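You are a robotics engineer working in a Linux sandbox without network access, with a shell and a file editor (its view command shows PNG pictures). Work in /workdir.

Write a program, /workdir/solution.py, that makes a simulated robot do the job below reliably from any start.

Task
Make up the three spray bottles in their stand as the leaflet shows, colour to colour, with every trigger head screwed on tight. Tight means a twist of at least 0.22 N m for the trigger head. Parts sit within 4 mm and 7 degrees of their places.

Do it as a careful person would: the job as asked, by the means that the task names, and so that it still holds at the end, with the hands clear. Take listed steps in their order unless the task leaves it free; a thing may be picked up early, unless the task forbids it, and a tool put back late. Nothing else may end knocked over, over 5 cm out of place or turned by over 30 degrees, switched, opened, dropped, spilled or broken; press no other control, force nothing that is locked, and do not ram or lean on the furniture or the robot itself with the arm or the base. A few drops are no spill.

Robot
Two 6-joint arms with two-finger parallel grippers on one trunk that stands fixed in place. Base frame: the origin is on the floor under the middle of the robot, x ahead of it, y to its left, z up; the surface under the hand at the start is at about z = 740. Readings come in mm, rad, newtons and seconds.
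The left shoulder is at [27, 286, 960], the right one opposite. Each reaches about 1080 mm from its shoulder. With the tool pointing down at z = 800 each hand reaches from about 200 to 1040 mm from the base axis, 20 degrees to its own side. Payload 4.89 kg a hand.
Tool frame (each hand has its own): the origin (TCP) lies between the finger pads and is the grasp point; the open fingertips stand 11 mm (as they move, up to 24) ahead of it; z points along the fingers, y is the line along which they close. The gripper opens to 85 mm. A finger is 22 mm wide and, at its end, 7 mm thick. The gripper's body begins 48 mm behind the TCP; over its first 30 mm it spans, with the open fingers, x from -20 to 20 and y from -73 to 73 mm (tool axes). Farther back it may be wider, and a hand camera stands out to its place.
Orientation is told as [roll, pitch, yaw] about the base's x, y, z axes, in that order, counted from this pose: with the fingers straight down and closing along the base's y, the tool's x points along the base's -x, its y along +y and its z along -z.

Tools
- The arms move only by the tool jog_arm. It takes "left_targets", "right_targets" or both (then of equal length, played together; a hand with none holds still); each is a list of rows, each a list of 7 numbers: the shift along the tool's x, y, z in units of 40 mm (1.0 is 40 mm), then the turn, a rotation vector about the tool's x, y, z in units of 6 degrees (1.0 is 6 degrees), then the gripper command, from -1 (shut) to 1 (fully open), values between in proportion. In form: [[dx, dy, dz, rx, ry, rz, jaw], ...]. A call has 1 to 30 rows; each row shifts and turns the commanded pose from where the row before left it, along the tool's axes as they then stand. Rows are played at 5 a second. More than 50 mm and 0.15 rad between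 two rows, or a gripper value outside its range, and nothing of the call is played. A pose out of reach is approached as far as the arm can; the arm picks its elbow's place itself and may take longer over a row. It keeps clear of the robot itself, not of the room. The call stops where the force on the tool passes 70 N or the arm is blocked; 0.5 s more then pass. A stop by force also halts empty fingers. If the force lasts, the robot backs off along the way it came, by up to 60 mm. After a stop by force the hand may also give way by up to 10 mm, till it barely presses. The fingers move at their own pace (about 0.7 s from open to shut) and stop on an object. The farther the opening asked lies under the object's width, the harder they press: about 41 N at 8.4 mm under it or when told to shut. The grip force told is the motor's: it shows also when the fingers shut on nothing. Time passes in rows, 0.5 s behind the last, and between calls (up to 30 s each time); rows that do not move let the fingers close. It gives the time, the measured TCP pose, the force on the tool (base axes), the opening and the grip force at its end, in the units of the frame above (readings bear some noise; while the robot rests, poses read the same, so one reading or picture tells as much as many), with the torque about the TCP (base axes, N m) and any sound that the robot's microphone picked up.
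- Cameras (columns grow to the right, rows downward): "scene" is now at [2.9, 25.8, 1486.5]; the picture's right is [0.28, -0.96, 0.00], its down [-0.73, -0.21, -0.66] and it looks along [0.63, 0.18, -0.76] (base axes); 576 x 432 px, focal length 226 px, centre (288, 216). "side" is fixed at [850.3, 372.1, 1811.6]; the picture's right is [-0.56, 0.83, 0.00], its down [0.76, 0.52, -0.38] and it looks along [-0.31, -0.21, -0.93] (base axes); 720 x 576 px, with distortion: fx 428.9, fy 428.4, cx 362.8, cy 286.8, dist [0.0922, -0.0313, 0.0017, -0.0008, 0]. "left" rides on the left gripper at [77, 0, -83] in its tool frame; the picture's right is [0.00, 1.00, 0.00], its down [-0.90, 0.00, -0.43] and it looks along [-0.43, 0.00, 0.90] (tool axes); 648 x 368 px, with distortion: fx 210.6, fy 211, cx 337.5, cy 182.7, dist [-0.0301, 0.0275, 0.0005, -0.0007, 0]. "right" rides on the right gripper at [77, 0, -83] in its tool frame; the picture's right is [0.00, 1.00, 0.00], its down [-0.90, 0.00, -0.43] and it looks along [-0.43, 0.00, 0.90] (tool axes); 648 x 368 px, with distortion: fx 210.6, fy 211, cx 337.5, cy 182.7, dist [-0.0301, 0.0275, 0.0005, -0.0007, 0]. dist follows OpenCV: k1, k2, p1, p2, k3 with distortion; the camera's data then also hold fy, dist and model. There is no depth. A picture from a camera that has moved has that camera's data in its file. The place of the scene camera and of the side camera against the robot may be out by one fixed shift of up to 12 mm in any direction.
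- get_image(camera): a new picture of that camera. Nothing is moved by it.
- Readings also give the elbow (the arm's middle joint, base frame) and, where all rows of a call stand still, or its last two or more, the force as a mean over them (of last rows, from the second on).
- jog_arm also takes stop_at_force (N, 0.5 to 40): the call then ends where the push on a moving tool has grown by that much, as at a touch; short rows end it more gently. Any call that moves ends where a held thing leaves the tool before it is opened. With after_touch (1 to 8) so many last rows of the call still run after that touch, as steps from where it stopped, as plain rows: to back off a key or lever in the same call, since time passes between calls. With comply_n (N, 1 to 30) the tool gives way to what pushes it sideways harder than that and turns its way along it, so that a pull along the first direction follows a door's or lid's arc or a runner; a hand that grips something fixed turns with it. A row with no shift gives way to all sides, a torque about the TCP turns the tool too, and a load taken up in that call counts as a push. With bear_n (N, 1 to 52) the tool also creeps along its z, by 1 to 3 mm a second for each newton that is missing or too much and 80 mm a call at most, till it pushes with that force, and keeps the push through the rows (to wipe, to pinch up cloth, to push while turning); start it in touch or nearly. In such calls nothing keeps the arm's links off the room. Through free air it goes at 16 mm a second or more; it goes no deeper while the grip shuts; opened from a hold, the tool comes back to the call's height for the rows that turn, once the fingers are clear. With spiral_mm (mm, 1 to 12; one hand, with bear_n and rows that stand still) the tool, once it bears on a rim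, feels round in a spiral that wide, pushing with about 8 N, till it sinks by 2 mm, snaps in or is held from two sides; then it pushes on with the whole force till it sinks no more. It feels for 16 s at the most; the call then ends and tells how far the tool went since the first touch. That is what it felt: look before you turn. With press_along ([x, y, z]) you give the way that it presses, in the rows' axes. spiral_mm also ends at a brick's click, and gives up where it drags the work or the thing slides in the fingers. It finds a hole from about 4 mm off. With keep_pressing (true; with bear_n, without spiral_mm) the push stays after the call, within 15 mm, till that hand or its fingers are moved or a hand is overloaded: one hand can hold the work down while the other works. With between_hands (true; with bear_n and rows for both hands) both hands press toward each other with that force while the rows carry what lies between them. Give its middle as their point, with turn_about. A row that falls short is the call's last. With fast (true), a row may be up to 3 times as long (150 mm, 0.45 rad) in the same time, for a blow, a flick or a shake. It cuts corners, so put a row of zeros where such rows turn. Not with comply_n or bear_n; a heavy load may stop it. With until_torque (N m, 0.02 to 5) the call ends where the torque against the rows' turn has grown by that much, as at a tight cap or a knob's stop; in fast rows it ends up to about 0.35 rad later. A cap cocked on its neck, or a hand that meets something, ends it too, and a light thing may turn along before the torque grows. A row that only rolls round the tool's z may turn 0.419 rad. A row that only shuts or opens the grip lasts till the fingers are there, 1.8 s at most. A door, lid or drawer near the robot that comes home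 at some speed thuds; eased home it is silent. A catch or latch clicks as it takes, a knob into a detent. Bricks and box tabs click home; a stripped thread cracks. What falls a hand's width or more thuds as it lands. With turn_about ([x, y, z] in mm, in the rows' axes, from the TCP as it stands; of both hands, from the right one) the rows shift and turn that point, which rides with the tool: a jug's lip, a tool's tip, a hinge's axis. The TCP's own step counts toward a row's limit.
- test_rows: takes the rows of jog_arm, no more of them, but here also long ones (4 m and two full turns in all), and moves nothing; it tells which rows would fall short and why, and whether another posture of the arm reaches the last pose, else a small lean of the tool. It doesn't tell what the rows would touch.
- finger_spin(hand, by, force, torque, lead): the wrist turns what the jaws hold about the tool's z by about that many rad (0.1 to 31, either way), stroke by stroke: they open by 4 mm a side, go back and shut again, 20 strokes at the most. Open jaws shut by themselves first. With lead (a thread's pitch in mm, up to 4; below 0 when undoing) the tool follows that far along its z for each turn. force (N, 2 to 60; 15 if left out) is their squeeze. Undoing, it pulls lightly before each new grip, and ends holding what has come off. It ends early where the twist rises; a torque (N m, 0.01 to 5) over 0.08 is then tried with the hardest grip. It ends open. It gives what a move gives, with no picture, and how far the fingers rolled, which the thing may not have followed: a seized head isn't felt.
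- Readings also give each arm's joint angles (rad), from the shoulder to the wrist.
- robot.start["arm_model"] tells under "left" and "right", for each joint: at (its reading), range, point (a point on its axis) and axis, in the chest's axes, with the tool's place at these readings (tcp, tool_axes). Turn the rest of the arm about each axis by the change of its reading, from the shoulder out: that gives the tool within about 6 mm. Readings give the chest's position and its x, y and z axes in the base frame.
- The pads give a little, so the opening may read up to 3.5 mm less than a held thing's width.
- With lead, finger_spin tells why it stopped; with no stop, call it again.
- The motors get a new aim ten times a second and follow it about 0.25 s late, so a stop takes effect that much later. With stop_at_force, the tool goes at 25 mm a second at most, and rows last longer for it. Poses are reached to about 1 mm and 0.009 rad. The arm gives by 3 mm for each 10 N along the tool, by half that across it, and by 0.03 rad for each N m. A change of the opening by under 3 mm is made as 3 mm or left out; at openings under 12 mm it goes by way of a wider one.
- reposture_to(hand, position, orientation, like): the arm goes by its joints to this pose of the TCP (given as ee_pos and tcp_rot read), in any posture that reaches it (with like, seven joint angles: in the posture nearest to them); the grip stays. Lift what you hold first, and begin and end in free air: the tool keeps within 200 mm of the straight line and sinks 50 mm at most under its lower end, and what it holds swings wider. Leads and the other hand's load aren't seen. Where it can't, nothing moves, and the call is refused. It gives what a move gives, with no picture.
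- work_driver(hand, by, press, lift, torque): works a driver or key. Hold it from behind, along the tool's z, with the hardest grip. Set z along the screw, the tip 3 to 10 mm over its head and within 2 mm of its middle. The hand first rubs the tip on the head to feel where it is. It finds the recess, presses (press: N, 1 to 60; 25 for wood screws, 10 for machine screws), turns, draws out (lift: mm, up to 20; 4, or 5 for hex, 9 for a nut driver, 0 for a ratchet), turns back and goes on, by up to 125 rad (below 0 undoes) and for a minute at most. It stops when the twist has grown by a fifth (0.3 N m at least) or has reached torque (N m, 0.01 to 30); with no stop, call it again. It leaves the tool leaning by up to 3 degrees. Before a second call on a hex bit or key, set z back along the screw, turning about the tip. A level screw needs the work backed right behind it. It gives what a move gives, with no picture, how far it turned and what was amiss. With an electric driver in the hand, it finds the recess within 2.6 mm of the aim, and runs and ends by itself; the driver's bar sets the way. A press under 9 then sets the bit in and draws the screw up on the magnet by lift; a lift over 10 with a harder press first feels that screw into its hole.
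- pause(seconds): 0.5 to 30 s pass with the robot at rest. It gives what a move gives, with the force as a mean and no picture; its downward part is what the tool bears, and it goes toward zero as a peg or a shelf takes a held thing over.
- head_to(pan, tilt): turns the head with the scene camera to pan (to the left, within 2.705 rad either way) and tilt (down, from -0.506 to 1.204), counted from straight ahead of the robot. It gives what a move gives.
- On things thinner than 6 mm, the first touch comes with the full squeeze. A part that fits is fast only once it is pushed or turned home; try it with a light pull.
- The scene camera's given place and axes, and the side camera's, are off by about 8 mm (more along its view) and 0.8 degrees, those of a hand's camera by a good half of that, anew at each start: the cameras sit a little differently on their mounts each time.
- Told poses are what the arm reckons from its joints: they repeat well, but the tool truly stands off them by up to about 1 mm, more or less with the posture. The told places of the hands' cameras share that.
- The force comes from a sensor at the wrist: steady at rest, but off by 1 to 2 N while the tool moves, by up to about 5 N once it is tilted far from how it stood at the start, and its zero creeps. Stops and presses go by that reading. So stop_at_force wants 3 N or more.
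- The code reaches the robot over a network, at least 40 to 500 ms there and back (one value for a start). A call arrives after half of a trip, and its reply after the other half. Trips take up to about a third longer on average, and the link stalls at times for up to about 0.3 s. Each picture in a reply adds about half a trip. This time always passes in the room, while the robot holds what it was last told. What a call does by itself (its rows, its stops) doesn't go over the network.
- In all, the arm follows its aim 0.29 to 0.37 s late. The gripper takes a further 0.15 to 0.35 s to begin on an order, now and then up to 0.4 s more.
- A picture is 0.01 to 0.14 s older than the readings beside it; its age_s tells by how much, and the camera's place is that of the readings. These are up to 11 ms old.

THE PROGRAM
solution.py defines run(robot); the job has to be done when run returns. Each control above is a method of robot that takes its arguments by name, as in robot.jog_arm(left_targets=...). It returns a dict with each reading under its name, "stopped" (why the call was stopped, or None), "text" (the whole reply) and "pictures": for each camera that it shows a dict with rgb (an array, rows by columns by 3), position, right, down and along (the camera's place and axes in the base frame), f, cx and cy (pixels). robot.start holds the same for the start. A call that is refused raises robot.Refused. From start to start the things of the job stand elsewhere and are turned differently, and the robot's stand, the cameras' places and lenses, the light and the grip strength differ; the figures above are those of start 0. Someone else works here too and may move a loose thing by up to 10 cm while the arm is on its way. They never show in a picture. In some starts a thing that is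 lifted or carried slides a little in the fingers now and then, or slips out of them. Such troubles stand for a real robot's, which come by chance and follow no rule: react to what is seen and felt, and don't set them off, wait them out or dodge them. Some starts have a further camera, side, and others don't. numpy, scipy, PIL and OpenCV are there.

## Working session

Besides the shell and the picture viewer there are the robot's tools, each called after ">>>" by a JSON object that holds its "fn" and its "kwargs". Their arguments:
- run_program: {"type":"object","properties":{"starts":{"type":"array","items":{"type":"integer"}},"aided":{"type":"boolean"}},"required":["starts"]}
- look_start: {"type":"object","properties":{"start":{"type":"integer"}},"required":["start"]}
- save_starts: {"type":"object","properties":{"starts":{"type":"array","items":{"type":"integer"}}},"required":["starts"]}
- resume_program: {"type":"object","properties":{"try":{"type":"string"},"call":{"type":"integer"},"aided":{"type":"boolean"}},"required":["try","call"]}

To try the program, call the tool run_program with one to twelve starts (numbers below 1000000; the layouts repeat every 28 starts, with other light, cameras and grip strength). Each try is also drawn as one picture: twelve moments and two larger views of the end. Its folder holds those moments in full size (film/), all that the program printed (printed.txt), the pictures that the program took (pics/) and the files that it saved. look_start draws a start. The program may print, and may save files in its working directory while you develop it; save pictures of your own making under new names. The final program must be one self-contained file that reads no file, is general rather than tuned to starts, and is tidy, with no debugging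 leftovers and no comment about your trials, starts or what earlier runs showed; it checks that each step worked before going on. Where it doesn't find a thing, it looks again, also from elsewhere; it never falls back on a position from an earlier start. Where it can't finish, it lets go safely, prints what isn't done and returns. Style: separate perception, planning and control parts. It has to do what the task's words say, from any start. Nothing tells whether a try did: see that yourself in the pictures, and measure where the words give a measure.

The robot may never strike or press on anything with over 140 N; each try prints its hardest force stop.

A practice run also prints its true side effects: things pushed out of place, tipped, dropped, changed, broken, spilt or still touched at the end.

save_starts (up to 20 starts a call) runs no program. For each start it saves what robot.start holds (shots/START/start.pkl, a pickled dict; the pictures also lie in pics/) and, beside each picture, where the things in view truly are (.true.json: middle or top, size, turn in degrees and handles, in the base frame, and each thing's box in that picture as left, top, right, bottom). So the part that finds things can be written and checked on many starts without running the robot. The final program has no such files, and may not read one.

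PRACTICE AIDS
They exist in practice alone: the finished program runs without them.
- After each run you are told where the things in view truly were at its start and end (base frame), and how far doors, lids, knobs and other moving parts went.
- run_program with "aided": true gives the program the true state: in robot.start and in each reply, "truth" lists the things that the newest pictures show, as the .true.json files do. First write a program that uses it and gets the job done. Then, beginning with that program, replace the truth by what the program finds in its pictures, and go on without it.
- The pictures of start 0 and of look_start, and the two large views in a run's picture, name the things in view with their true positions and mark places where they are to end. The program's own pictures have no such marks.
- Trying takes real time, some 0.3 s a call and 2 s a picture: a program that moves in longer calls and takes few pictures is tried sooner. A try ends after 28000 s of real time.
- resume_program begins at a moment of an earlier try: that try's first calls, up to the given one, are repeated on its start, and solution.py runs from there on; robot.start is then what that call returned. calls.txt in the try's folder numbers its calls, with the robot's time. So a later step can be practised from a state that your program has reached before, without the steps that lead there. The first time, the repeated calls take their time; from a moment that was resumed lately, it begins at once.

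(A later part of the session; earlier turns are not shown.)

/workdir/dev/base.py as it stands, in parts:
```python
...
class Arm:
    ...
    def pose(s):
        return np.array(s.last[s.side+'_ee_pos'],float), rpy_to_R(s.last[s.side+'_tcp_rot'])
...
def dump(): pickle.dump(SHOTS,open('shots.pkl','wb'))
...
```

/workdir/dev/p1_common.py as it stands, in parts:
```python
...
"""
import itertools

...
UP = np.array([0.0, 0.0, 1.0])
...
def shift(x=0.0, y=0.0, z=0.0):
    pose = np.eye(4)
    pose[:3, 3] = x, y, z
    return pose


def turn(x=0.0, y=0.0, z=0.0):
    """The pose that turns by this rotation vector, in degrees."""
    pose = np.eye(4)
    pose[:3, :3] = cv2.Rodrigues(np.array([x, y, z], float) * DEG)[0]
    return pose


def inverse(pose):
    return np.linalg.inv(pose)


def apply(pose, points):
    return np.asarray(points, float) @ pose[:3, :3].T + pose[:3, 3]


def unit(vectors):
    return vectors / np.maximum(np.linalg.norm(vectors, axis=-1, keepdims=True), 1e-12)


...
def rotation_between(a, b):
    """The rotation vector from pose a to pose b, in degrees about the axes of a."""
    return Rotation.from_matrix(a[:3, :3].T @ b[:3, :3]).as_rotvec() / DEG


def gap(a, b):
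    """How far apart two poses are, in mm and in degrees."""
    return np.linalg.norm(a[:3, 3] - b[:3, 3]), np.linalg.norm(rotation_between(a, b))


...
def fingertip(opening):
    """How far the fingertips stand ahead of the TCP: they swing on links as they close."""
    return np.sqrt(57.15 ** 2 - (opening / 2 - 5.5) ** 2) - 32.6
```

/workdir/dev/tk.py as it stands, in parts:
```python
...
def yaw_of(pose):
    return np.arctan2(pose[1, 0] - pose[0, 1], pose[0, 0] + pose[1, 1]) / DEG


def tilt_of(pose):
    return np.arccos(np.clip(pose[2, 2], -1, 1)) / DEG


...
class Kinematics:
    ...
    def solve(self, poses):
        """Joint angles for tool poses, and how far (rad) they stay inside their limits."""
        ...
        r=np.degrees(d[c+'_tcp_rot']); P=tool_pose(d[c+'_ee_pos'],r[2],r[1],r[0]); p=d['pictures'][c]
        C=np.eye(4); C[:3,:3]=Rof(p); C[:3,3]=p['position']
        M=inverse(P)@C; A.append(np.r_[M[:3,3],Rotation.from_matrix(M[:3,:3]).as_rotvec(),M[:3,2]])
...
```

```bash
cd /workdir; cat > dev/p2_shapes.py <<'EOF'


# ======================================================================================
# Shapes of the parts and of the gripper, as sets of convex pieces
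# ======================================================================================

COLOURS = ("red", "blue", "green")


def outline(half_x, half_y, corner, z):
    """Points round a rectangle with round corners."""
    angles = (np.arange(32) + 0.5) * np.pi / 16
    flat = np.c_[np.cos(angles), np.sin(angles)]
    return np.c_[np.sign(flat) * [half_x - corner, half_y - corner] + corner * flat, np.full(32, z)]


def lathe(*sections):
    """A round piece from (radius, height) pairs."""
    return np.vstack([outline(radius, radius, radius, z) for radius, z in sections])


def block(xs, ys, zs):
    return np.array(list(itertools.product(xs, ys, zs)), float)


def slab(half_width, *profile):
    """A flat piece from the (y, z) points of its side."""
    return np.array([(x, y, z) for x in (-half_width, half_width) for y, z in profile], float)


class Shape:
    """A rigid thing: convex pieces, each with a colour. Its front looks along its -y."""

    def __init__(self, *pieces):
        self.colours = np.array([colour for colour, _ in pieces])
        self.pieces = [points for _, points in pieces]
        self.vertices = np.vstack(self.pieces)
        self.starts = np.cumsum([0] + [len(points) for points in self.pieces])
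        self.middles = np.array([points.mean(0) for points in self.pieces])
        self.middle = (self.vertices.min(0) + self.vertices.max(0)) / 2
        self.radius = np.linalg.norm(self.vertices - self.middle, axis=1).max()

    @functools.cached_property
    def planes(self):
        return [np.unique(ConvexHull(points).equations.round(5), axis=0) for points in self.pieces]

    def distances(self, points):
        """How far each point lies outside each piece; below zero inside."""
        return np.stack([(points @ planes[:, :3].T + planes[:, 3]).max(1) for planes in self.planes], 1)

    def lattice(self, step, border=0.0):
        low, high = self.vertices.min(0) - border, self.vertices.max(0) + border
        axes = [np.linspace(a, b, int((b - a) / step) + 2) for a, b in zip(low, high)]
        return np.stack(np.meshgrid(*axes), -1).reshape(-1, 3)

    @functools.cache
    def skin(self, step):
        """Points on the surface, about a step apart."""
        found = []
        for points in self.pieces:
            for a, b, c in points[ConvexHull(points).simplices]:
                count = int(max(np.linalg.norm([a - b, b - c, c - a], axis=1)) / step * 2) + 1
                u, v = np.triu_indices(count + 1)
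                found.append(a + np.outer(u, b - a) / count + np.outer(count - v, c - a) / count)
        found = thinned(np.vstack(found), step)
        return found[self.distances(found).min(1) > -0.5]


def thinned(points, step):
    """One of the points from each cube of this size."""
    return points[np.unique(np.round(points / step), axis=0, return_index=True)[1]]


def bottle_shape(colour):
    body = [outline(33, 22, 12, 0), outline(33, 22, 12, 92), outline(29, 21, 13, 108), outline(16, 16, 16, 131)]
    return Shape((colour, np.vstack(body)), (colour, lathe((15, 131), (15, 137))),
                 (colour, lathe((17.5, 137), (17.5, 140))), (colour, lathe((13.2, 140), (13.2, 172))))


def head_shape(colour):
    body = slab(13.5, (-48, 66.5), (18, 66.5), (32.5, 48), (27.5, 40), (-14, 40), (-48, 47.5))
    return Shape((colour, body),
                 ("white", lathe((17.5, 0), (17.5, 22.5), (11, 29))),
                 ("white", lathe((11, 29), (11, 40))),
                 ("white", block((-7.5, 7.5), (-65, -48), (50.5, 65.5))),
                 ("white", slab(6, (-44, 46), (-31, 43), (-44, 20), (-57, 7), (-59, 9))))


def collar_shape():
    outer, inner = outline(20, 20, 20, 0)[::2], outline(14.3, 14.3, 14.3, 0)[::2]
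    arcs = [np.vstack([outer[[i - 1, i]], inner[[i - 1, i]]]) for i in range(16)]
    return Shape(*[("yellow", np.vstack([arc - 5.5 * UP, arc + 5.5 * UP])) for arc in arcs])


def stand_shape():
    walls = [block(*sides, (13, 46)) + (x, 0, 0) for x in POCKETS for sides in (
        ((-38, 38), (-27, -23.3)), ((-38, 38), (23.3, 27)), ((-38, -34.3), (-27, 27)), ((34.3, 38), (-27, 27)))]
    return Shape(("white", block((-165, 165), (-45, 45), (10, 13))), *[("black", wall) for wall in walls])


POCKETS = (-115.0, 0.0, 115.0)
STAND = stand_shape()
COLLAR = collar_shape()
BOTTLES = {colour: bottle_shape(colour) for colour in COLOURS}
HEADS = {colour: head_shape(colour) for colour in COLOURS}
TUBE = Shape(("white", lathe((3, 0), (3, 144))), ("white", lathe((3, 144), (10, 150), (10, 159))),
             ("white", lathe((13, 159), (13, 161))), ("white", lathe((5, 161), (5, 174))))


@functools.cache
def gripper_shape(opening):
    """The fingers, their links and the palm, in the tool's frame."""
    half, tip = opening / 2, fingertip(opening)
    pad = block((-11, 11), (half, half + 7), (tip - 37, tip))
    back = slab(8, (half + 7, tip - 2), (half + 13, tip - 8), (half + 14, tip - 45), (half + 2, tip - 45))
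    link = slab(19.5, (half + 1, tip - 40), (half + 15, tip - 36), (half + 32, tip - 47), (70, -82), (8, -60))
    sides = [piece * (1, side, 1) for piece in (pad, back, link) for side in (1, -1)]
    return Shape(*[("black", piece) for piece in sides + [block((-20, 20), (-40, 40), (-95, -48))]])
EOF
sed -i 's/^import itertools/import functools\nimport itertools/' dev/p1_common.py
cat > dev/p3_perception.py <<'EOF'


# ======================================================================================
# Perception
# ======================================================================================

class Camera:
    """A hand camera: its lens, its colour balance, and how it really sits on its mount."""

    def __init__(self, picture):
        self.size = picture["rgb"].shape[1::-1]
        self.lens = np.array([[picture["f"], 0, picture["cx"] - 0.5], [0, picture["fy"], picture["cy"] - 0.5], [0, 0, 1]])
        self.maps = cv2.initUndistortRectifyMap(self.lens, np.array(picture["dist"], float), None, self.lens,
                                                self.size, cv2.CV_32FC1)
        self.field = cv2.remap(np.ones(self.size[::-1], np.float32), *self.maps, cv2.INTER_LINEAR) > 0.99
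        self.correction = np.eye(4)
        self.gain = np.ones(3, np.float32)

    def rays(self, pixels):
        return np.c_[pixels, np.ones(len(pixels))] @ np.linalg.inv(self.lens).T

    def calibrate(self, views):
        """Finds the mount's error from features that the views share, and balances the colours."""
        sift, matcher = cv2.SIFT_create(1200, contrastThreshold=0.02), cv2.BFMatcher()
        features = []
        for view in views:
            points, marks = sift.detectAndCompute(view.grey, view.clear.astype(np.uint8))
            features.append((unit(self.rays(np.array([point.pt for point in points]) - 0.25)), marks))
        pairs = [(i, j, *features[i][0][best.queryIdx], *features[j][0][best.trainIdx])
                 for i, j in itertools.combinations(range(len(views)), 2) if gap(views[i].told, views[j].told)[0] > 60
                 for best, second in matcher.knnMatch(features[i][1], features[j][1], k=2)
                 if best.distance < 0.75 * second.distance]
        pairs, told = np.array(pairs), np.array([view.told for view in views])

        def misses(error, pairs):
            poses = told @ shift(*error[:3]) @ turn(*error[3:] / 20)
            first, second = poses[pairs[:, 0].astype(int)], poses[pairs[:, 1].astype(int)]
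            a = np.einsum("nij,nj->ni", first[:, :3, :3], pairs[:, 2:5])
            b = np.einsum("nij,nj->ni", second[:, :3, :3], pairs[:, 5:])
            line = unit(second[:, :3, 3] - first[:, :3, 3])
            across_a, across_b = np.cross(line, a), np.cross(line, b)
            return self.lens[0, 0] * (across_a * b).sum(1) / np.sqrt((across_a ** 2 + across_b ** 2).sum(1))

        error = np.zeros(6)
        for gate, scale in (8, 1.5), (2, 0.4), (1, 0.25):
            kept = pairs[np.abs(misses(error, pairs)) < gate]
            error = least_squares(lambda e: np.r_[misses(e, kept), 0.02 * e], error, loss="cauchy", f_scale=scale).x
        self.correction = shift(*error[:3]) @ turn(*error[3:] / 20)

        pixels = np.vstack([view.raw[view.clear][::17] for view in views]).astype(np.float32) + 1
        level = pixels.mean(1)
        pale = pixels[(np.ptp(pixels, axis=1) < 0.22 * level) & (level > np.median(level)) & (pixels.max(1) < 245)]
        tint = np.median(pale / pale.mean(1, keepdims=True), axis=0)
        self.gain = 1 / (tint * np.percentile(level, 90))


class View:
    """A picture without distortion, with the pose of its camera and of the tool."""

    def __init__(self, camera, picture, tool, opening):
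        self.camera, self.tool = camera, tool
        self.raw = cv2.remap(picture["rgb"], *camera.maps, cv2.INTER_CUBIC)
        self.grey = cv2.cvtColor(self.raw, cv2.COLOR_RGB2GRAY)
        axes = np.column_stack([picture["right"], picture["down"], picture["along"]])
        self.told = shift(*picture["position"])
        self.told[:3, :3] = Rotation.from_matrix(axes).as_matrix()
        self.opening = round(opening)
        self.settle(border=12)

    def settle(self, border=4):
        """Takes over the camera's calibration."""
        self.pose = self.told @ self.camera.correction
        self.eye = self.pose[:3, 3]
        self.matrix = self.camera.lens @ inverse(self.pose)[:3]
        self.rgb = self.raw.astype(np.float32) * self.camera.gain
        self.maps = {}
        self.clear = self.camera.field & ~self.cover(gripper_shape(self.opening), self.tool, border)

    def project(self, points):
        """Pixels of points, and their depths."""
        image = points @ self.matrix[:, :3].T + self.matrix[:, 3]
        return image[..., :2] / np.maximum(image[..., 2:], 1.0), image[..., 2]

    def cover(self, shape, pose, border):
        """The pixels that a thing covers."""
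        mask = np.zeros(self.grey.shape, np.uint8)
        pixels = np.clip(self.project(apply(pose, shape.vertices))[0], -3000, 3000)
        for piece in np.split(np.round(pixels).astype(np.int32), shape.starts[1:-1]):
            cv2.fillConvexPoly(mask, cv2.convexHull(piece), 1)
        return cv2.dilate(mask, cv2.getStructuringElement(cv2.MORPH_ELLIPSE, (2 * border + 1,) * 2)) > 0

    def shows(self, pixels):
        """Whether these pixels lie in the picture and clear of the gripper."""
        columns, rows = np.moveaxis(np.round(np.clip(pixels, -1, self.camera.size)).astype(int), -1, 0)
        return np.pad(self.clear, 1)[rows + 1, columns + 1]

    def likeness(self, colour):
        """How much each pixel is of this colour, from 0 to 1."""
        if colour not in self.maps:
            red, green, blue = np.moveaxis(np.log(cv2.GaussianBlur(self.rgb, (0, 0), 0.6) + 0.05), -1, 0)
            top, bottom = np.maximum.reduce([red, green, blue]), np.minimum.reduce([red, green, blue])
            measure, low, high = {
                "red": (red - np.maximum(green, blue) - np.abs(green - blue), 0.15, 0.55),
                "green": (green - (red + blue) / 2 - np.maximum(np.abs(red - blue) - 0.6, 0), 0.35, 0.7),
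                "blue": (np.minimum(blue - (red + green) / 2, 2.5 * (blue - green)), 0.4, 0.8),
                "yellow": (np.minimum(np.minimum(red, green) - blue, 1.6 - 2 * np.abs(red - green - 0.15)), 0.4, 0.9),
                "white": (bottom - np.maximum(top - bottom - 0.1, 0), -1.1, 0.3),
                "black": (-top, 0.7, 1.5)}[colour]
            self.maps[colour] = np.clip((measure - low) / (high - low), 0, 1).astype(np.float32)
        return self.maps[colour]


def sample(image, pixels):
    """The image at these places between its pixels; they come as rows by columns by 2."""
    return cv2.remap(image, pixels.astype(np.float32), None, cv2.INTER_LINEAR, borderMode=cv2.BORDER_REPLICATE)
EOF
cat > dev/lib.py <<'EOF'
import pickle,glob,os,sys,time,json
_d=os.path.dirname(os.path.abspath(__file__))
for _f in sorted(glob.glob(_d+'/p[0-9]_*.py')): exec(compile(open(_f).read(),_f,'exec'))
np.set_printoptions(suppress=True,linewidth=200,precision=2)
def tool_of(p):
    T=np.eye(4)
    if 'tool' in p: T[:3,3],T[:3,:3]=p['tool']; return T
    C=np.eye(4); C[:3,:3]=Rotation.from_matrix(np.column_stack([p['right'],p['down'],p['along']])).as_matrix(); C[:3,3]=p['position']
    a=unit(np.array([-0.4304,0,0.9026])); M=np.eye(4); M[:3,:3]=np.column_stack([[0,1,0],np.cross(a,[0,1,0]),a]); M[:3,3]=76.87,0,-82.87
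    return C@inverse(M)
def load(run,keep=lambda p:True,cal=lambda p:p['tag'] in('cal','cal0','cal1'),redo=False):
    S=pickle.load(open(f'/workdir/runs/{run}/shots.pkl','rb')); cams={}; V=[]
    for p in S:
        c=cams.setdefault(p['cam'],None) or Camera(p); cams[p['cam']]=c
        v=View(c,p,tool_of(p),p.get('opening',85)); v.tag=p['tag']; v.p=p; V.append(v)
    f=f'/workdir/runs/{run}/cal.pkl'
    if os.path.exists(f) and not redo:
        for k,(a,b) in pickle.load(open(f,'rb')).items(): cams[k].correction,cams[k].gain=a,b
    else:
        for k,c in cams.items(): c.calibrate([v for v in V if v.camera is c and cal(v.p)])
        pickle.dump({k:(c.correction,c.gain) for k,c in cams.items()},open(f,'wb'))
    for v in V: v.settle()
    return [v for v in V if keep(v.p)]
def truth(V):
    T=[]
    for v in V:
        for t in v.p.get('truth') or []:
            if 'centre' in t and not any(t['name']==u['name'] and np.linalg.norm(np.subtract(t['centre'],u['centre']))<8 for u in T): T.append(t)
    return T
def tile(ims,cols,f='/workdir/dev/m.png'):
    h=max(i.shape[0] for i in ims); w=max(i.shape[1] for i in ims); rows=(len(ims)+cols-1)//cols
    M=np.zeros((rows*h,cols*w,3),np.uint8)
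    for k,i in enumerate(ims):
        if i.ndim==2: i=np.dstack([i]*3)
        M[k//cols*h:k//cols*h+i.shape[0],k%cols*w:k%cols*w+i.shape[1]]=i
    cv2.imwrite(f,M[:,:,::-1])
RUNS=sorted(os.path.basename(r) for r in glob.glob('/workdir/runs/012_*'))
EOF
cat > dev/t.py <<'EOF'
from lib import *
for r in RUNS:
    t=time.time(); V=load(r,redo=True)
    for c in {v.camera for v in V}: print(r,round(time.time()-t,1),c.correction[:3,3],rotation_between(np.eye(4),c.correction),c.gain*255)
EOF
cd dev; python t.py
```

```text
012_start11 3.6 [ 3.26 -1.08  6.85] [ 0.36 -0.2   0.28] [1.34 1.26 1.24]
012_start11 3.6 [ 0.37 -1.32 -3.39] [ 0.39 -0.59 -0.41] [1.69 1.61 1.58]
012_start12 3.9 [ -0.03   2.39 -10.72] [-0.36  0.25  0.52] [1.36 1.28 1.26]
012_start12 3.9 [ 3.04 -3.31 -0.88] [-0.1   0.19 -0.11] [1.48 1.41 1.37]
012_start19 3.5 [ 0.74  2.42 -0.58] [-0.43 -0.09 -0.05] [1.64 1.56 1.51]
012_start19 3.5 [ 1.32  2.51 -5.96] [-0.42  0.06  0.19] [1.37 1.34 1.32]
012_start22 3.5 [ 1.22 -0.9   5.91] [0.36 0.26 0.08] [1.36 1.38 1.45]
012_start22 3.5 [-1.22 -3.04 -1.33] [-0.28 -0.02 -0.03] [1.34 1.29 1.26]
012_start25 3.4 [-0.3  -5.07  0.71] [0.05 0.02 0.28] [1.8  1.78 1.87]
012_start25 3.4 [2.01 4.98 5.43] [ 0.03 -0.24  0.36] [1.55 1.52 1.59]
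012_start27 3.6 [ 6.11  1.5  -8.58] [ 0.37  0.17 -0.05] [1.53 1.45 1.41]
012_start27 3.6 [-2.51  1.84  3.43] [-0.25 -0.1  -0.31] [1.72 1.66 1.62]
012_start4 3.5 [ 0.77 -1.51  5.11] [-0.34  0.48 -0.15] [1.46 1.42 1.5 ]
012_start4 3.5 [3.54 2.12 5.4 ] [-0.23  0.09 -0.16] [1.59 1.52 1.53]
012_start5 4.0 [ 1.26  3.76 -5.96] [-0.39  0.44  0.05] [1.58 1.53 1.58]
012_start5 4.0 [ 1.65 -3.46 -6.15] [0.08 0.48 0.03] [1.55 1.47 1.53]
012_start8 4.0 [3.2  1.   3.98] [ 0.3  -0.15  0.16] [1.51 1.4  1.38]
012_start8 4.0 [-0.28  1.12  7.68] [0.06 0.12 0.12] [1.55 1.44 1.41]
012_start9 3.8 [ 1.48 -1.61 -4.82] [ 0.18 -0.03 -0.31] [1.09 0.98 0.95]
012_start9 3.8 [-2.6   0.63  4.99] [-0.2   0.15  0.27] [1.65 1.52 1.52]
```

```bash
cd /workdir/dev; cat > t.py <<'EOF'
from lib import *
ims=[]
for r,k in (('012_start9',27),('012_start25',45),('012_start27',21),('012_start22',0)):
    V=load(r); v=V[k]
    c=np.dstack([np.maximum(v.likeness('red'),v.likeness('yellow')),np.maximum(v.likeness('green'),v.likeness('yellow')),v.likeness('blue')])
    a=np.clip(v.rgb*200,0,255).astype(np.uint8); a[~v.clear]//=2; a[~v.clear,0]+=40
    ims+=[a,(c*255).astype(np.uint8),(np.dstack([v.likeness('white')]*2+[v.likeness('black')])*255).astype(np.uint8)]
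tile([cv2.resize(i[::-1,::-1],None,fx=.85,fy=.85,interpolation=cv2.INTER_AREA) for i in ims],3)
EOF
python t.py
```

```text
(no output)
```

View /workdir/dev/m.png

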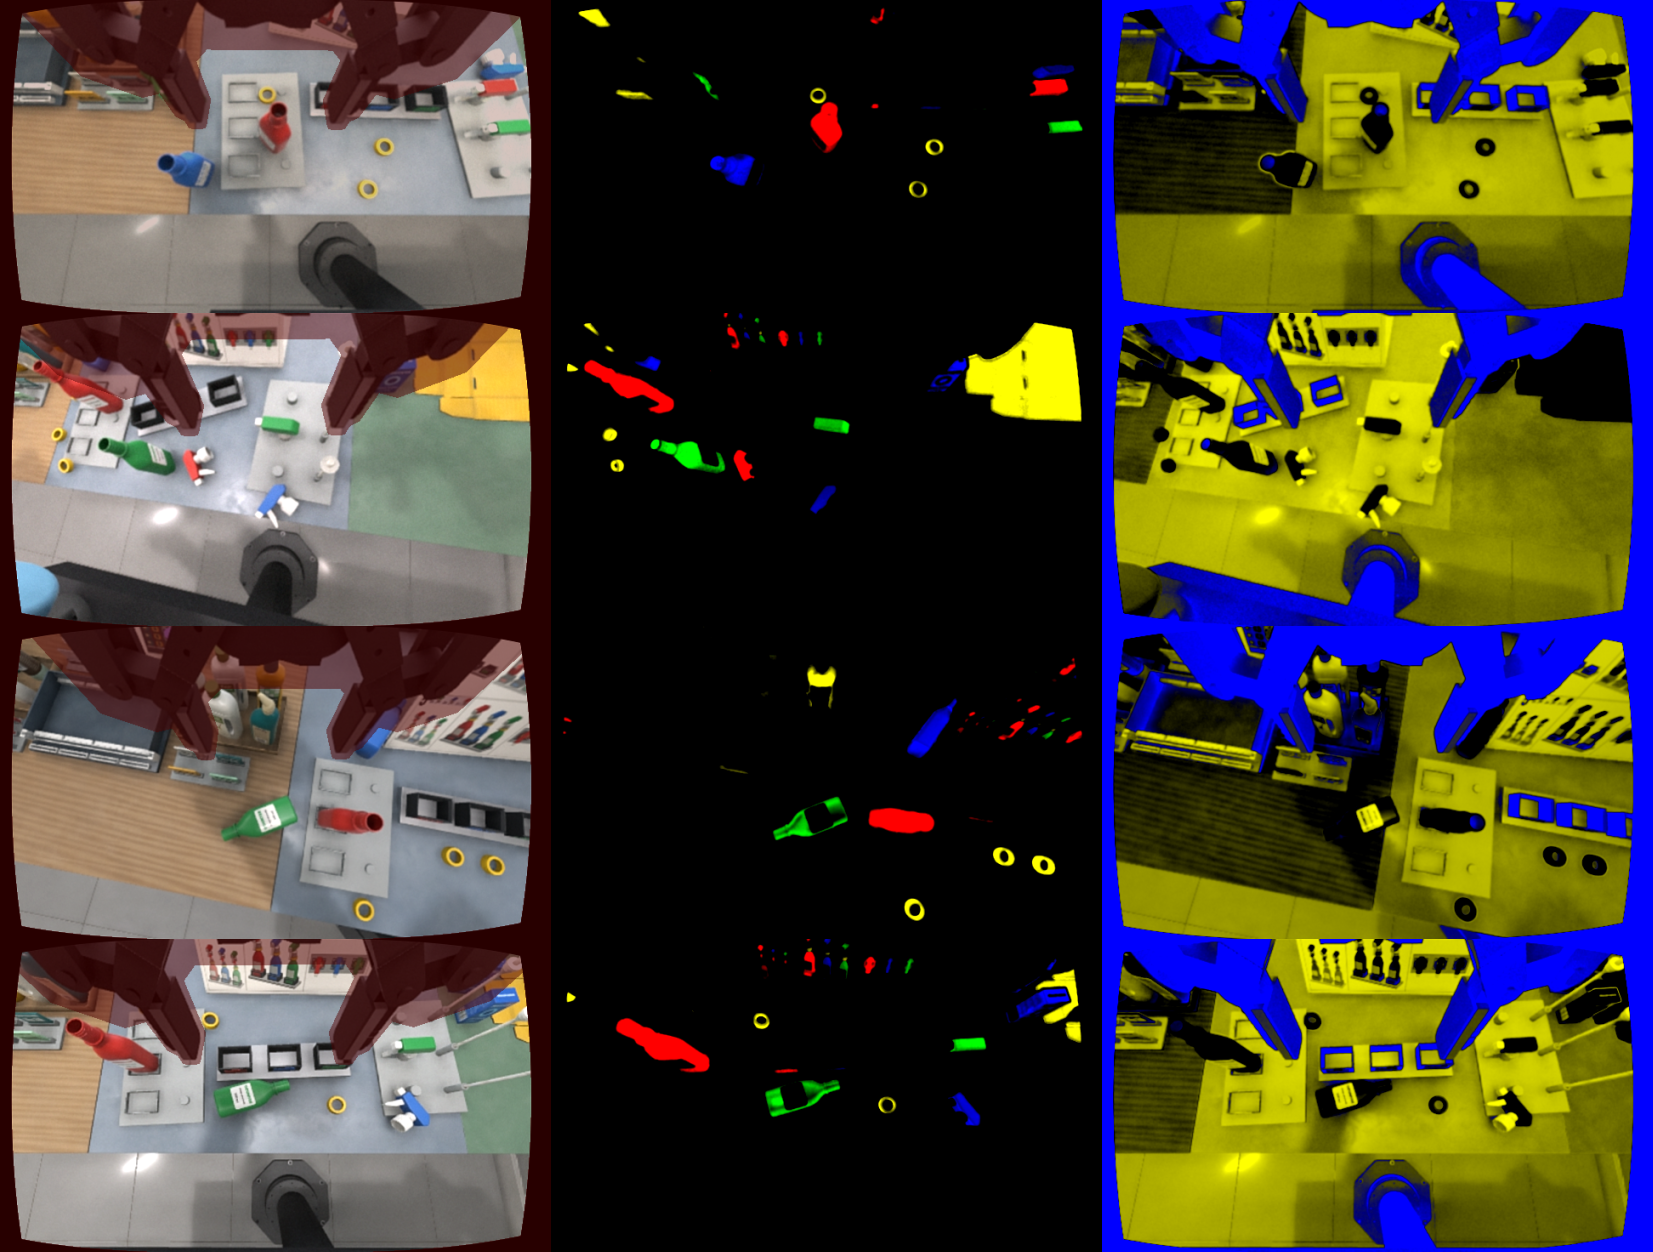

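```bash
cd /workdir/dev; python - <<'EOF'
import re
s=open('p2_shapes.py').read()
i=s.index('@functools.cache\ndef gripper_shape')
s=s[:i]+'''@functools.cache
def gripper_shape(opening):
    """The fingers, their links and the palm, in the tool's frame."""
    half, tip = opening / 2, fingertip(opening)
    pad = block((-11, 11), (half, half + 7), (tip - 37, tip))
    back = slab(7.5, (half + 7, tip - 2), (half + 13, tip - 6), (half + 14, tip - 45), (half + 2, tip - 45))
    knuckle = slab(13, (half + 1, tip - 38), (half + 15, tip - 36), (half + 31, tip - 46), (half + 31, tip - 54),
                   (half + 1, tip - 50))
    inner = slab(19.5, (half + 1, tip - 42), (half + 10, tip - 38), (half + 14, tip - 48), (19, -88), (7, -82))
    outer = slab(13, (half + 31, tip - 46), (half + 20, tip - 46), (30, -92), (72, -84))
    sides = [piece * (1, side, 1) for piece in (pad, back, knuckle, inner, outer) for side in (1, -1)]
    return Shape(*[("black", piece) for piece in sides + [block((-26, 26), (-30, 30), (-95, -72))]])
'''
open('p2_shapes.py','w').write(s)
EOF
cat > t.py <<'EOF'
from lib import *
import shutil
ims=[]
def draw(v,shape,pose,im,s,col=(255,255,0)):
    px=v.project(apply(pose,shape.vertices))[0]
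    for q in np.split(px,shape.starts[1:-1]):
        cv2.polylines(im,[cv2.convexHull(((q+.5)*s*16-8).clip(-1e5,1e5).astype(np.int32))],True,col,1,cv2.LINE_AA,4)
if __name__=='__main__':
    V=load('004_start0'); shutil.copy('../runs/004_start0/cal.pkl','../runs/007_start0/cal.pkl')
    W=load('007_start0'); print([(i,v.tag,v.p['cam']) for i,v in enumerate(W)])
    for v,o in ((load('012_start25')[45],85),(W[int(sys.argv[1])],int(sys.argv[2])),(W[int(sys.argv[3])],int(sys.argv[4]))):
        a=cv2.resize((np.clip(v.rgb,0,1)**0.6*255).astype(np.uint8),None,fx=2,fy=2,interpolation=cv2.INTER_CUBIC); draw(v,gripper_shape(o),v.tool,a,2); ims.append(a[330:][::-1,::-1])
    tile(ims,1)
EOF
cp t.py dr.py; python t.py 1 25 -1 28
```

```text
[(0, '', 'left'), (1, '', 'left'), (2, '', 'left'), (3, '', 'left'), (4, '', 'left'), (5, '', 'left'), (6, '', 'left'), (7, '', 'left'), (8, '', 'left'), (9, '', 'right'), (10, 'above', 'right'), (11, 'in', 'right'), (12, '', 'right'), (13, '', 'right'), (14, 'above', 'right'), (15, 'in', 'right'), (16, '', 'right'), (17, '', 'right'), (18, 'above', 'right'), (19, 'in', 'right'), (20, '', 'right'), (21, '', 'right'), (22, 'above', 'right'), (23, '', 'right'), (24, '', 'right')]
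```

View /workdir/dev/m.png

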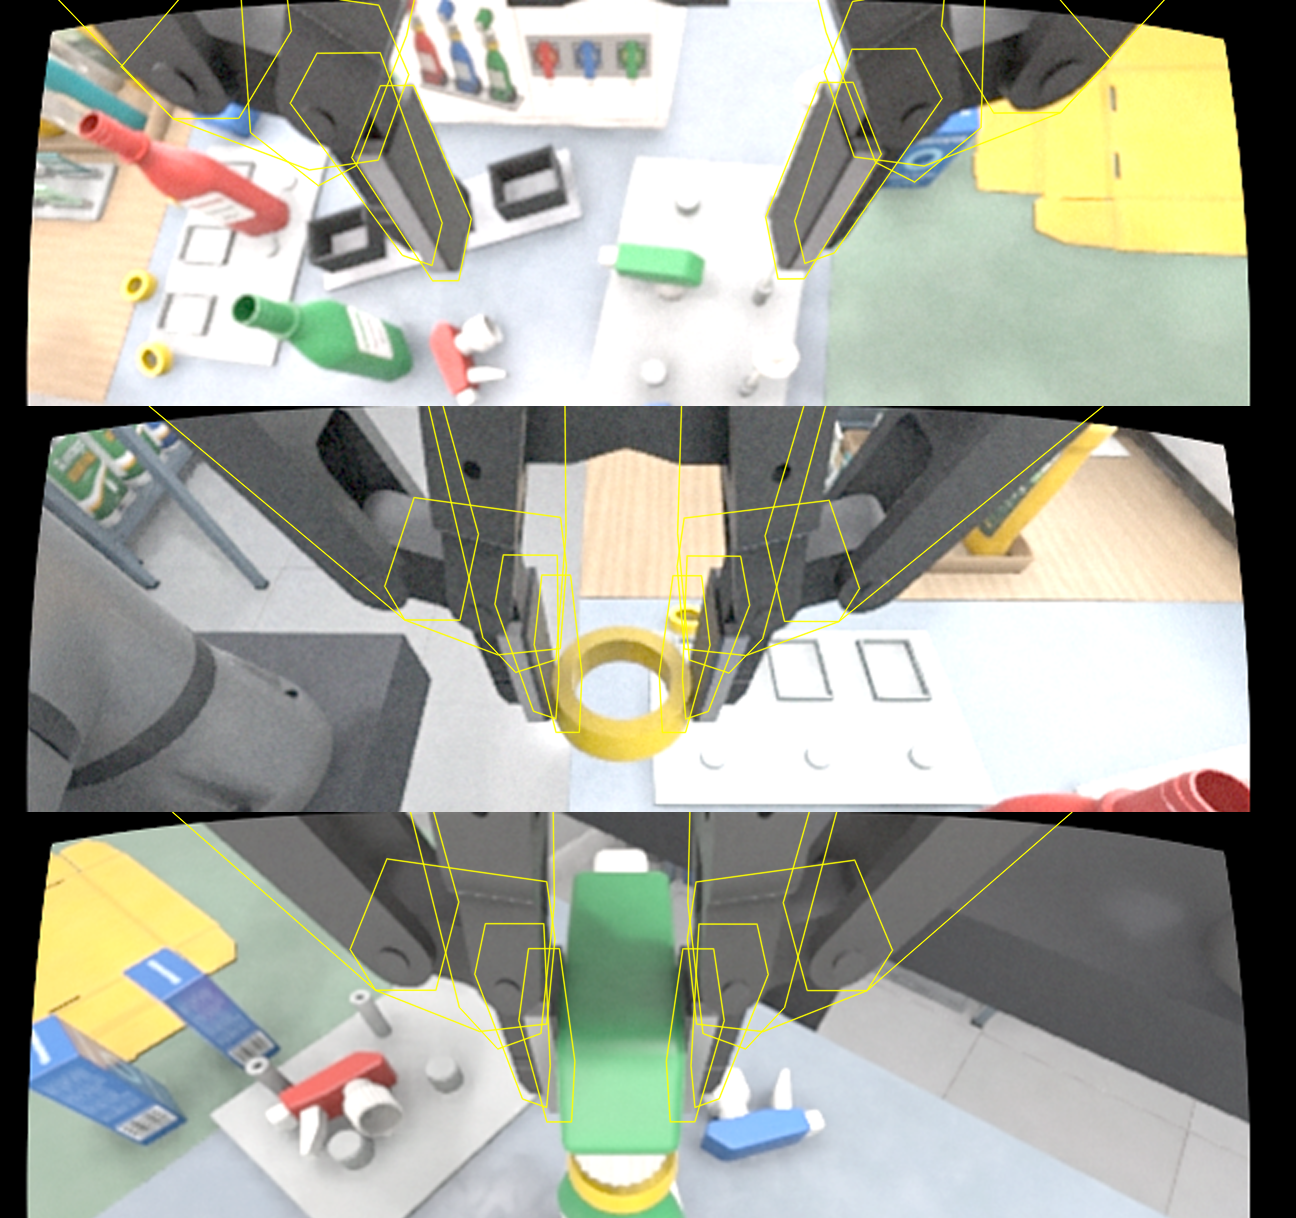

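```bash
cd /workdir/dev; cat >> p3_perception.py <<'EOF'


def contour(shape, pose, view, spacing=2.0):
    """The borders of a thing's colours in a view: points in space, pixels, outward normals, colours."""
    corners = apply(pose, shape.vertices)
    pixels, depths = view.project(corners)
    low, high = pixels.min(0) - 2, pixels.max(0) + 2
    if depths.min() < 15 or (high < 0).any() or (low > view.camera.size).any():
        return None
    zoom = min(4.0, 400 / (high - low).max())
    canvas = np.zeros(((high - low) * zoom + 2).astype(int)[::-1], np.uint8)
    codes = np.unique(shape.colours, return_inverse=True)[1] + 1
    sides = []
    for piece in np.argsort(-np.linalg.norm(apply(pose, shape.middles) - view.eye, axis=1)):
        if shape.colours[piece]:
            first, last = shape.starts[piece:piece + 2]
            hull = cv2.convexHull(pixels[first:last].astype(np.float32), returnPoints=False)[:, 0] + first
            cv2.fillConvexPoly(canvas, ((pixels[hull] - low) * zoom * 16).astype(np.int32), int(codes[piece]), shift=4)
            sides.append(np.stack([hull, np.roll(hull, -1), np.full(len(hull), piece)], 1))
    start, end, pieces = np.vstack(sides).T
    runs = pixels[end] - pixels[start]
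    lengths = np.cumsum(np.linalg.norm(runs, axis=1))
    stations = np.interp(np.arange(0.5, lengths[-1], spacing), np.r_[0, lengths], np.arange(len(lengths) + 1))
    side, share = stations.astype(int), stations[:, None] % 1
    points = corners[start[side]] * (1 - share) + corners[end[side]] * share
    spots, normals = view.project(points)[0], unit(runs[side, ::-1] * (1, -1))

    def painted(offset):
        columns, rows = np.round((spots + offset * normals - low) * zoom).astype(int).T
        return canvas[rows, columns] == codes[pieces[side]]

    seen = painted(-0.8) & ~painted(0.8) & ~painted(1.6) & view.shows(spots)
    return (points[seen], spots[seen], normals[seen], shape.colours[pieces[side]][seen]) if seen.sum() > 7 else None


def find_edges(view, spots, normals, colours, reach):
    """For each contour point, how far along its normal the fitting edge lies, and how well it fits."""
    steps = np.arange(-2 * reach - 4, 2 * reach + 5) / 2
    lines = spots[:, None] + steps[None, :, None] * normals[:, None]
    rgb = sample(view.rgb, lines)
    change = np.linalg.norm(rgb[:, 5:-1] - rgb[:, 1:-5], axis=2)
    before, peak, after = change[:, :-2], change[:, 1:-1], change[:, 2:]
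    match = np.zeros_like(peak)
    for colour in set(colours):
        likeness = sample(view.likeness(colour), lines[colours == colour])
        inner, outer = np.maximum(likeness[:, :-8], likeness[:, 2:-6]), likeness[:, 8:]
        if colour == "white":
            match[colours == colour] = np.clip(4 * inner - 1, 0, 1) * np.where(inner > outer, 0.7, 0.3)
        else:
            match[colours == colour] = np.clip(2 * (inner - outer), 0, 1)
    quality = match * np.clip(peak / 0.15, 0, 1) * (peak >= before) * (peak > after)
    best = (quality * np.exp(-0.5 * (steps[4:-4] / reach) ** 2) * peak ** 0.25).argmax(1)
    rows = np.arange(len(best))
    before, peak, after = before[rows, best], peak[rows, best], after[rows, best]
    offsets = steps[4:-4][best] + 0.25 * np.clip((after - before) / np.maximum(2 * peak - before - after, 1e-6), -1, 1)
    return offsets, quality[rows, best] * view.shows(spots + offsets[:, None] * normals)


FREE = (30, 30, 30, 20, 20, 20)


def fit(shape, guess, views, play=FREE, reaches=(6, 4, 3, 2, 2, 2), axes=np.eye(3), pivot=None):
    """Moves a shape till its contours lie on the edges in the views. Gives the pose and how well it fits.

    The play tells how far it may shift along the axes (mm) and turn about them (degrees).
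    """
    pose, moved = guess, np.zeros(6)
    centre = apply(guess, shape.middle) if pivot is None else np.array(pivot, float)
    stiffness = 1 / np.array(play, float) ** 2
    for reach in reaches:
        normal, pull, marks = np.diag(stiffness), -stiffness * moved, []
        for view in views:
            seen = contour(shape, pose, view, spacing=max(2.0, reach * 0.7))
            if seen is None:
                continue
            points, spots, normals, colours = seen
            offsets, quality = find_edges(view, spots, normals, colours, reach)
            slopes = normals @ view.matrix[:2, :3] - np.outer((normals * spots).sum(1), view.matrix[2, :3])
            slopes /= view.project(points)[1][:, None]
            rates = np.c_[slopes @ axes, np.cross(points - centre, slopes) @ axes * DEG]
            weights = quality / (1 + (offsets / (reach * 0.45)) ** 2) * min(1.0, 50 / len(spots)) * 4 / reach ** 2
            normal, pull = normal + (rates.T * weights) @ rates, pull + (rates.T * weights) @ offsets
            marks.append((np.mean(quality * np.exp(-0.5 * (offsets / 0.8) ** 2)), len(spots)))
        if not marks:
            return guess, 0.0
        step = np.linalg.solve(normal, pull) * (1.3 if reach > 2 else 1.0)
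        pose = shift(*(centre + axes @ step[:3])) @ turn(*(axes @ step[3:])) @ shift(*-centre) @ pose
        centre, moved = centre + axes @ step[:3], moved + step
    marks, counts = np.array(marks).T
    return pose, np.average(marks, weights=counts * (marks + 0.2))


def nearest_views(views, point, count):
    """The views that show this point best."""
    def remoteness(view):
        pixel, depth = view.project(np.asarray(point))
        return np.linalg.norm(view.eye - point) ** 2 / max(depth, 1) + 1e4 * (depth < 20 or not view.shows(pixel))
    return sorted(views, key=remoteness)[:count]


class Volume:
    """A lattice over a part of the table: for each point, how much the views show one colour there."""

    STEP, LAYER = 3.0, 6.0

    def __init__(self, views, low, high):
        self.views, self.low = views, np.array(low, float)
        self.size = tuple(((np.array(high) - low) / self.STEP).astype(int))
        self.layers = {}

    def layer(self, colour, level):
        if (colour, level) not in self.layers:
            plane = np.array([[self.STEP, 0, self.low[0]], [0, self.STEP, self.low[1]],
                              [0, 0, TABLE + level * self.LAYER], [0, 0, 1]])
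            total = np.zeros(self.size[::-1] + (2,), np.float32)
            for view in self.views:
                total += view.flattened(colour, plane, self.size)
            self.layers[colour, level] = total[..., 0] / (total[..., 1] + 0.05)
        return self.layers[colour, level]

    def mean(self, colour, points):
        """The mean over a set of points, for each place on the table that the set can be shifted to."""
        total = np.zeros(self.size[::-1], np.float32)
        for x, y, level in np.round((points - TABLE * UP) / (self.STEP, self.STEP, self.LAYER)).astype(int):
            (width, height), layer = self.size, self.layer(colour, level)
            total[max(-y, 0):height - max(y, 0), max(-x, 0):width - max(x, 0)] += \
                layer[max(y, 0):height - max(-y, 0), max(x, 0):width - max(-x, 0)]
        return total / len(points)

    def search(self, shape, colour, rests, count):
        """The likeliest poses of a thing: its colour within it, and not round it."""
        lattice = shape.lattice(2.5, border=10)
        distances = shape.distances(lattice)
        inside = spread(lattice[distances[:, shape.colours == colour].min(1) < -1], 90)
        around = spread(lattice[np.abs(distances[:, shape.colours == colour].min(1) - 7) < 2], 150)
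        found = []
        for rest in rests:
            shell = apply(rest, around)
            scores = self.mean(colour, apply(rest, inside)) - self.mean(colour, shell[shell[:, 2] > TABLE - 3])
            rows, columns = np.nonzero((scores == cv2.dilate(scores, np.ones((11, 11)))) & (scores > 0.4 * scores.max()))
            for index in np.argsort(-scores[rows, columns])[:count]:
                place = self.low + self.STEP * np.array([columns[index], rows[index]])
                found.append((scores[rows[index], columns[index]], shift(*place) @ rest))
        return sorted(found, key=lambda entry: -entry[0])


def spread(points, count):
    return points[np.random.default_rng(0).permutation(len(points))[:count]]


def resting(shape, tilt, yaws, height=4.0):
    """Poses of a thing that rests over the origin with this tilt, at each of the yaws."""
    middle = apply(tilt, shape.middle)
    rest = shift(-middle[0], -middle[1], TABLE + height - apply(tilt, shape.vertices)[:, 2].min()) @ tilt
    return [turn(z=yaw) @ rest for yaw in yaws]
EOF
python - <<'EOF'
s=open('p3_perception.py').read()
s=s.replace('''        return self.maps[colour]


def sample''','''        return self.maps[colour]

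    def flattened(self, colour, plane, size):
        """A colour's weighted likeness, and the weight, laid on a plane: 4 x 3, from cells to space."""
        if (colour, "weighted") not in self.maps:
            rays = self.camera.rays(np.indices(self.camera.size).reshape(2, -1).T) @ self.pose[:3, :3].T
            weight = np.clip(-unit(rays)[:, 2], 0, 1).reshape(self.camera.size).T ** 2 * self.clear
            self.maps[colour, "weighted"] = np.dstack([self.likeness(colour) * weight, weight]).astype(np.float32)
        return cv2.warpPerspective(self.maps[colour, "weighted"], self.matrix @ plane, size,
                                   flags=cv2.INTER_LINEAR | cv2.WARP_INVERSE_MAP)


def sample''')
s=s.replace('''        return np.pad(self.clear, 1)[rows + 1, columns + 1]''','''        return self.framed[rows + 1, columns + 1]''')
s=s.replace('''self.tool, border)

''','''self.tool, border)
        self.framed = np.pad(self.clear, 1)

''')
s=s.replace('''(blue - (red + green) / 2, 2.5 * (blue - green)), 0.4, 0.8)''','''(blue - (red + green) / 2, 2.5 * (blue - green)), 0.3, 0.65)''').replace("0), 0.35, 0.7)","0), 0.33, 0.62)")
open('p3_perception.py','w').write(s)
s=open('p2_shapes.py').read()
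s=s.replace('Shape(("white", block((-165','Shape(("", block((-165')
open('p2_shapes.py','w').write(s)
EOF
cat >> lib.py <<'EOF'
def crop(v,things,centre,half,s=4,gain=1.0):
    px=v.project(np.array(centre,float))[0]; o=np.round(px-half).astype(int)
    M=np.array([[s,0,-s*(o[0]-.5)-.5],[0,s,-s*(o[1]-.5)-.5]],float)
    im=cv2.warpAffine((np.clip(v.rgb*gain*.8,0,1)**.8*255).astype(np.uint8),M,(int(2*half*s),)*2,flags=cv2.INTER_CUBIC)
    for shape,pose in things:
        c=contour(shape,pose,v,spacing=8/s)
        if c is None: continue
        for q in c[1]@M[:,:2].T+M[:,2]: cv2.circle(im,tuple((q*16).astype(int)),12,(255,0,255),-1,cv2.LINE_AA,4)
    return im
def show(shape,pose,V,n=5,size=300,gain=1.0,fill=1.15):
    c=apply(pose,shape.middle); out=[]
    for v in nearest_views(V,c,n) if n else V:
        half=max(10,int(shape.radius*fill*210/v.project(c)[1])); out.append(crop(v,[(shape,pose)],c,half,size/2/half,gain))
    return out
def pz(shape,pose): return '%s yaw %.1f tilt %.1f'%(apply(pose,shape.middle).round(1),yaw_of(pose),tilt_of(pose))
EOF
cat > t.py <<'EOF'
from lib import *
V=load('004_start0'); ims=[]
def go(shape,col,rests,W,c,play=FREE,**k):
    t=time.time(); vol=Volume(W,np.array(c)-150,np.array(c)+150); F=vol.search(shape,col,rests,2); t1=time.time()
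    R=[(fit(shape,p,W,play),s) for s,p in F[:4]]
    for (p,q),s in R: print(col,round(s,2),round(q,2),pz(shape,p))
    print(t1-t,time.time()-t1); p=max(R,key=lambda r:r[0][1])[0][0]; ims.extend(show(shape,p,W,4,400,**k))
Y=range(0,360,15)
S=HEADS['blue']; go(S,'blue',resting(S,turn(y=94),Y)+resting(S,turn(y=-94),Y),V[10:15],(439,121))
S=BOTTLES['red']; go(S,'red',resting(S,turn(),Y[:12]),V[20:25],(535,555))
S=STAND; go(S,'black',resting(S,turn(),range(0,180,5),10),V[17:20]+V[:10],(604,227),fill=.5,gain=2)
tile(ims,4)
EOF
python t.py
```

```text
blue 0.63 0.48 [438.8 119.6 756.2] yaw -127.9 tilt 93.8
blue 0.63 0.2 [438.2 122.7 756.8] yaw -132.9 tilt 93.1
blue 0.61 0.15 [474.9 146.6 757.7] yaw 61.0 tilt 96.5
blue 0.6 0.11 [476.4 144.4 757.5] yaw 51.2 tilt 96.8
0.2442178726196289 0.16432452201843262
red 0.47 0.6 [535.9 554.7 833. ] yaw 89.2 tilt 0.4
red 0.44 0.62 [536.3 554.6 832.9] yaw 86.4 tilt 0.7
red 0.43 0.59 [535.4 554.8 833.1] yaw 92.7 tilt 0.3
red 0.38 0.56 [535.4 555.  833.1] yaw 99.1 tilt 0.4
0.2862985134124756 0.10623836517333984
black 0.36 0.67 [604.  225.8 767.3] yaw 89.0 tilt 0.5
black 0.24 0.47 [606.  340.6 767.6] yaw 89.0 tilt 0.4
black 0.23 0.66 [604.  225.7 767.2] yaw 89.0 tilt 0.9
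black 0.2 0.21 [592.5 226.7 766.6] yaw 83.0 tilt 2.8
0.404818058013916 0.4207794666290283
```

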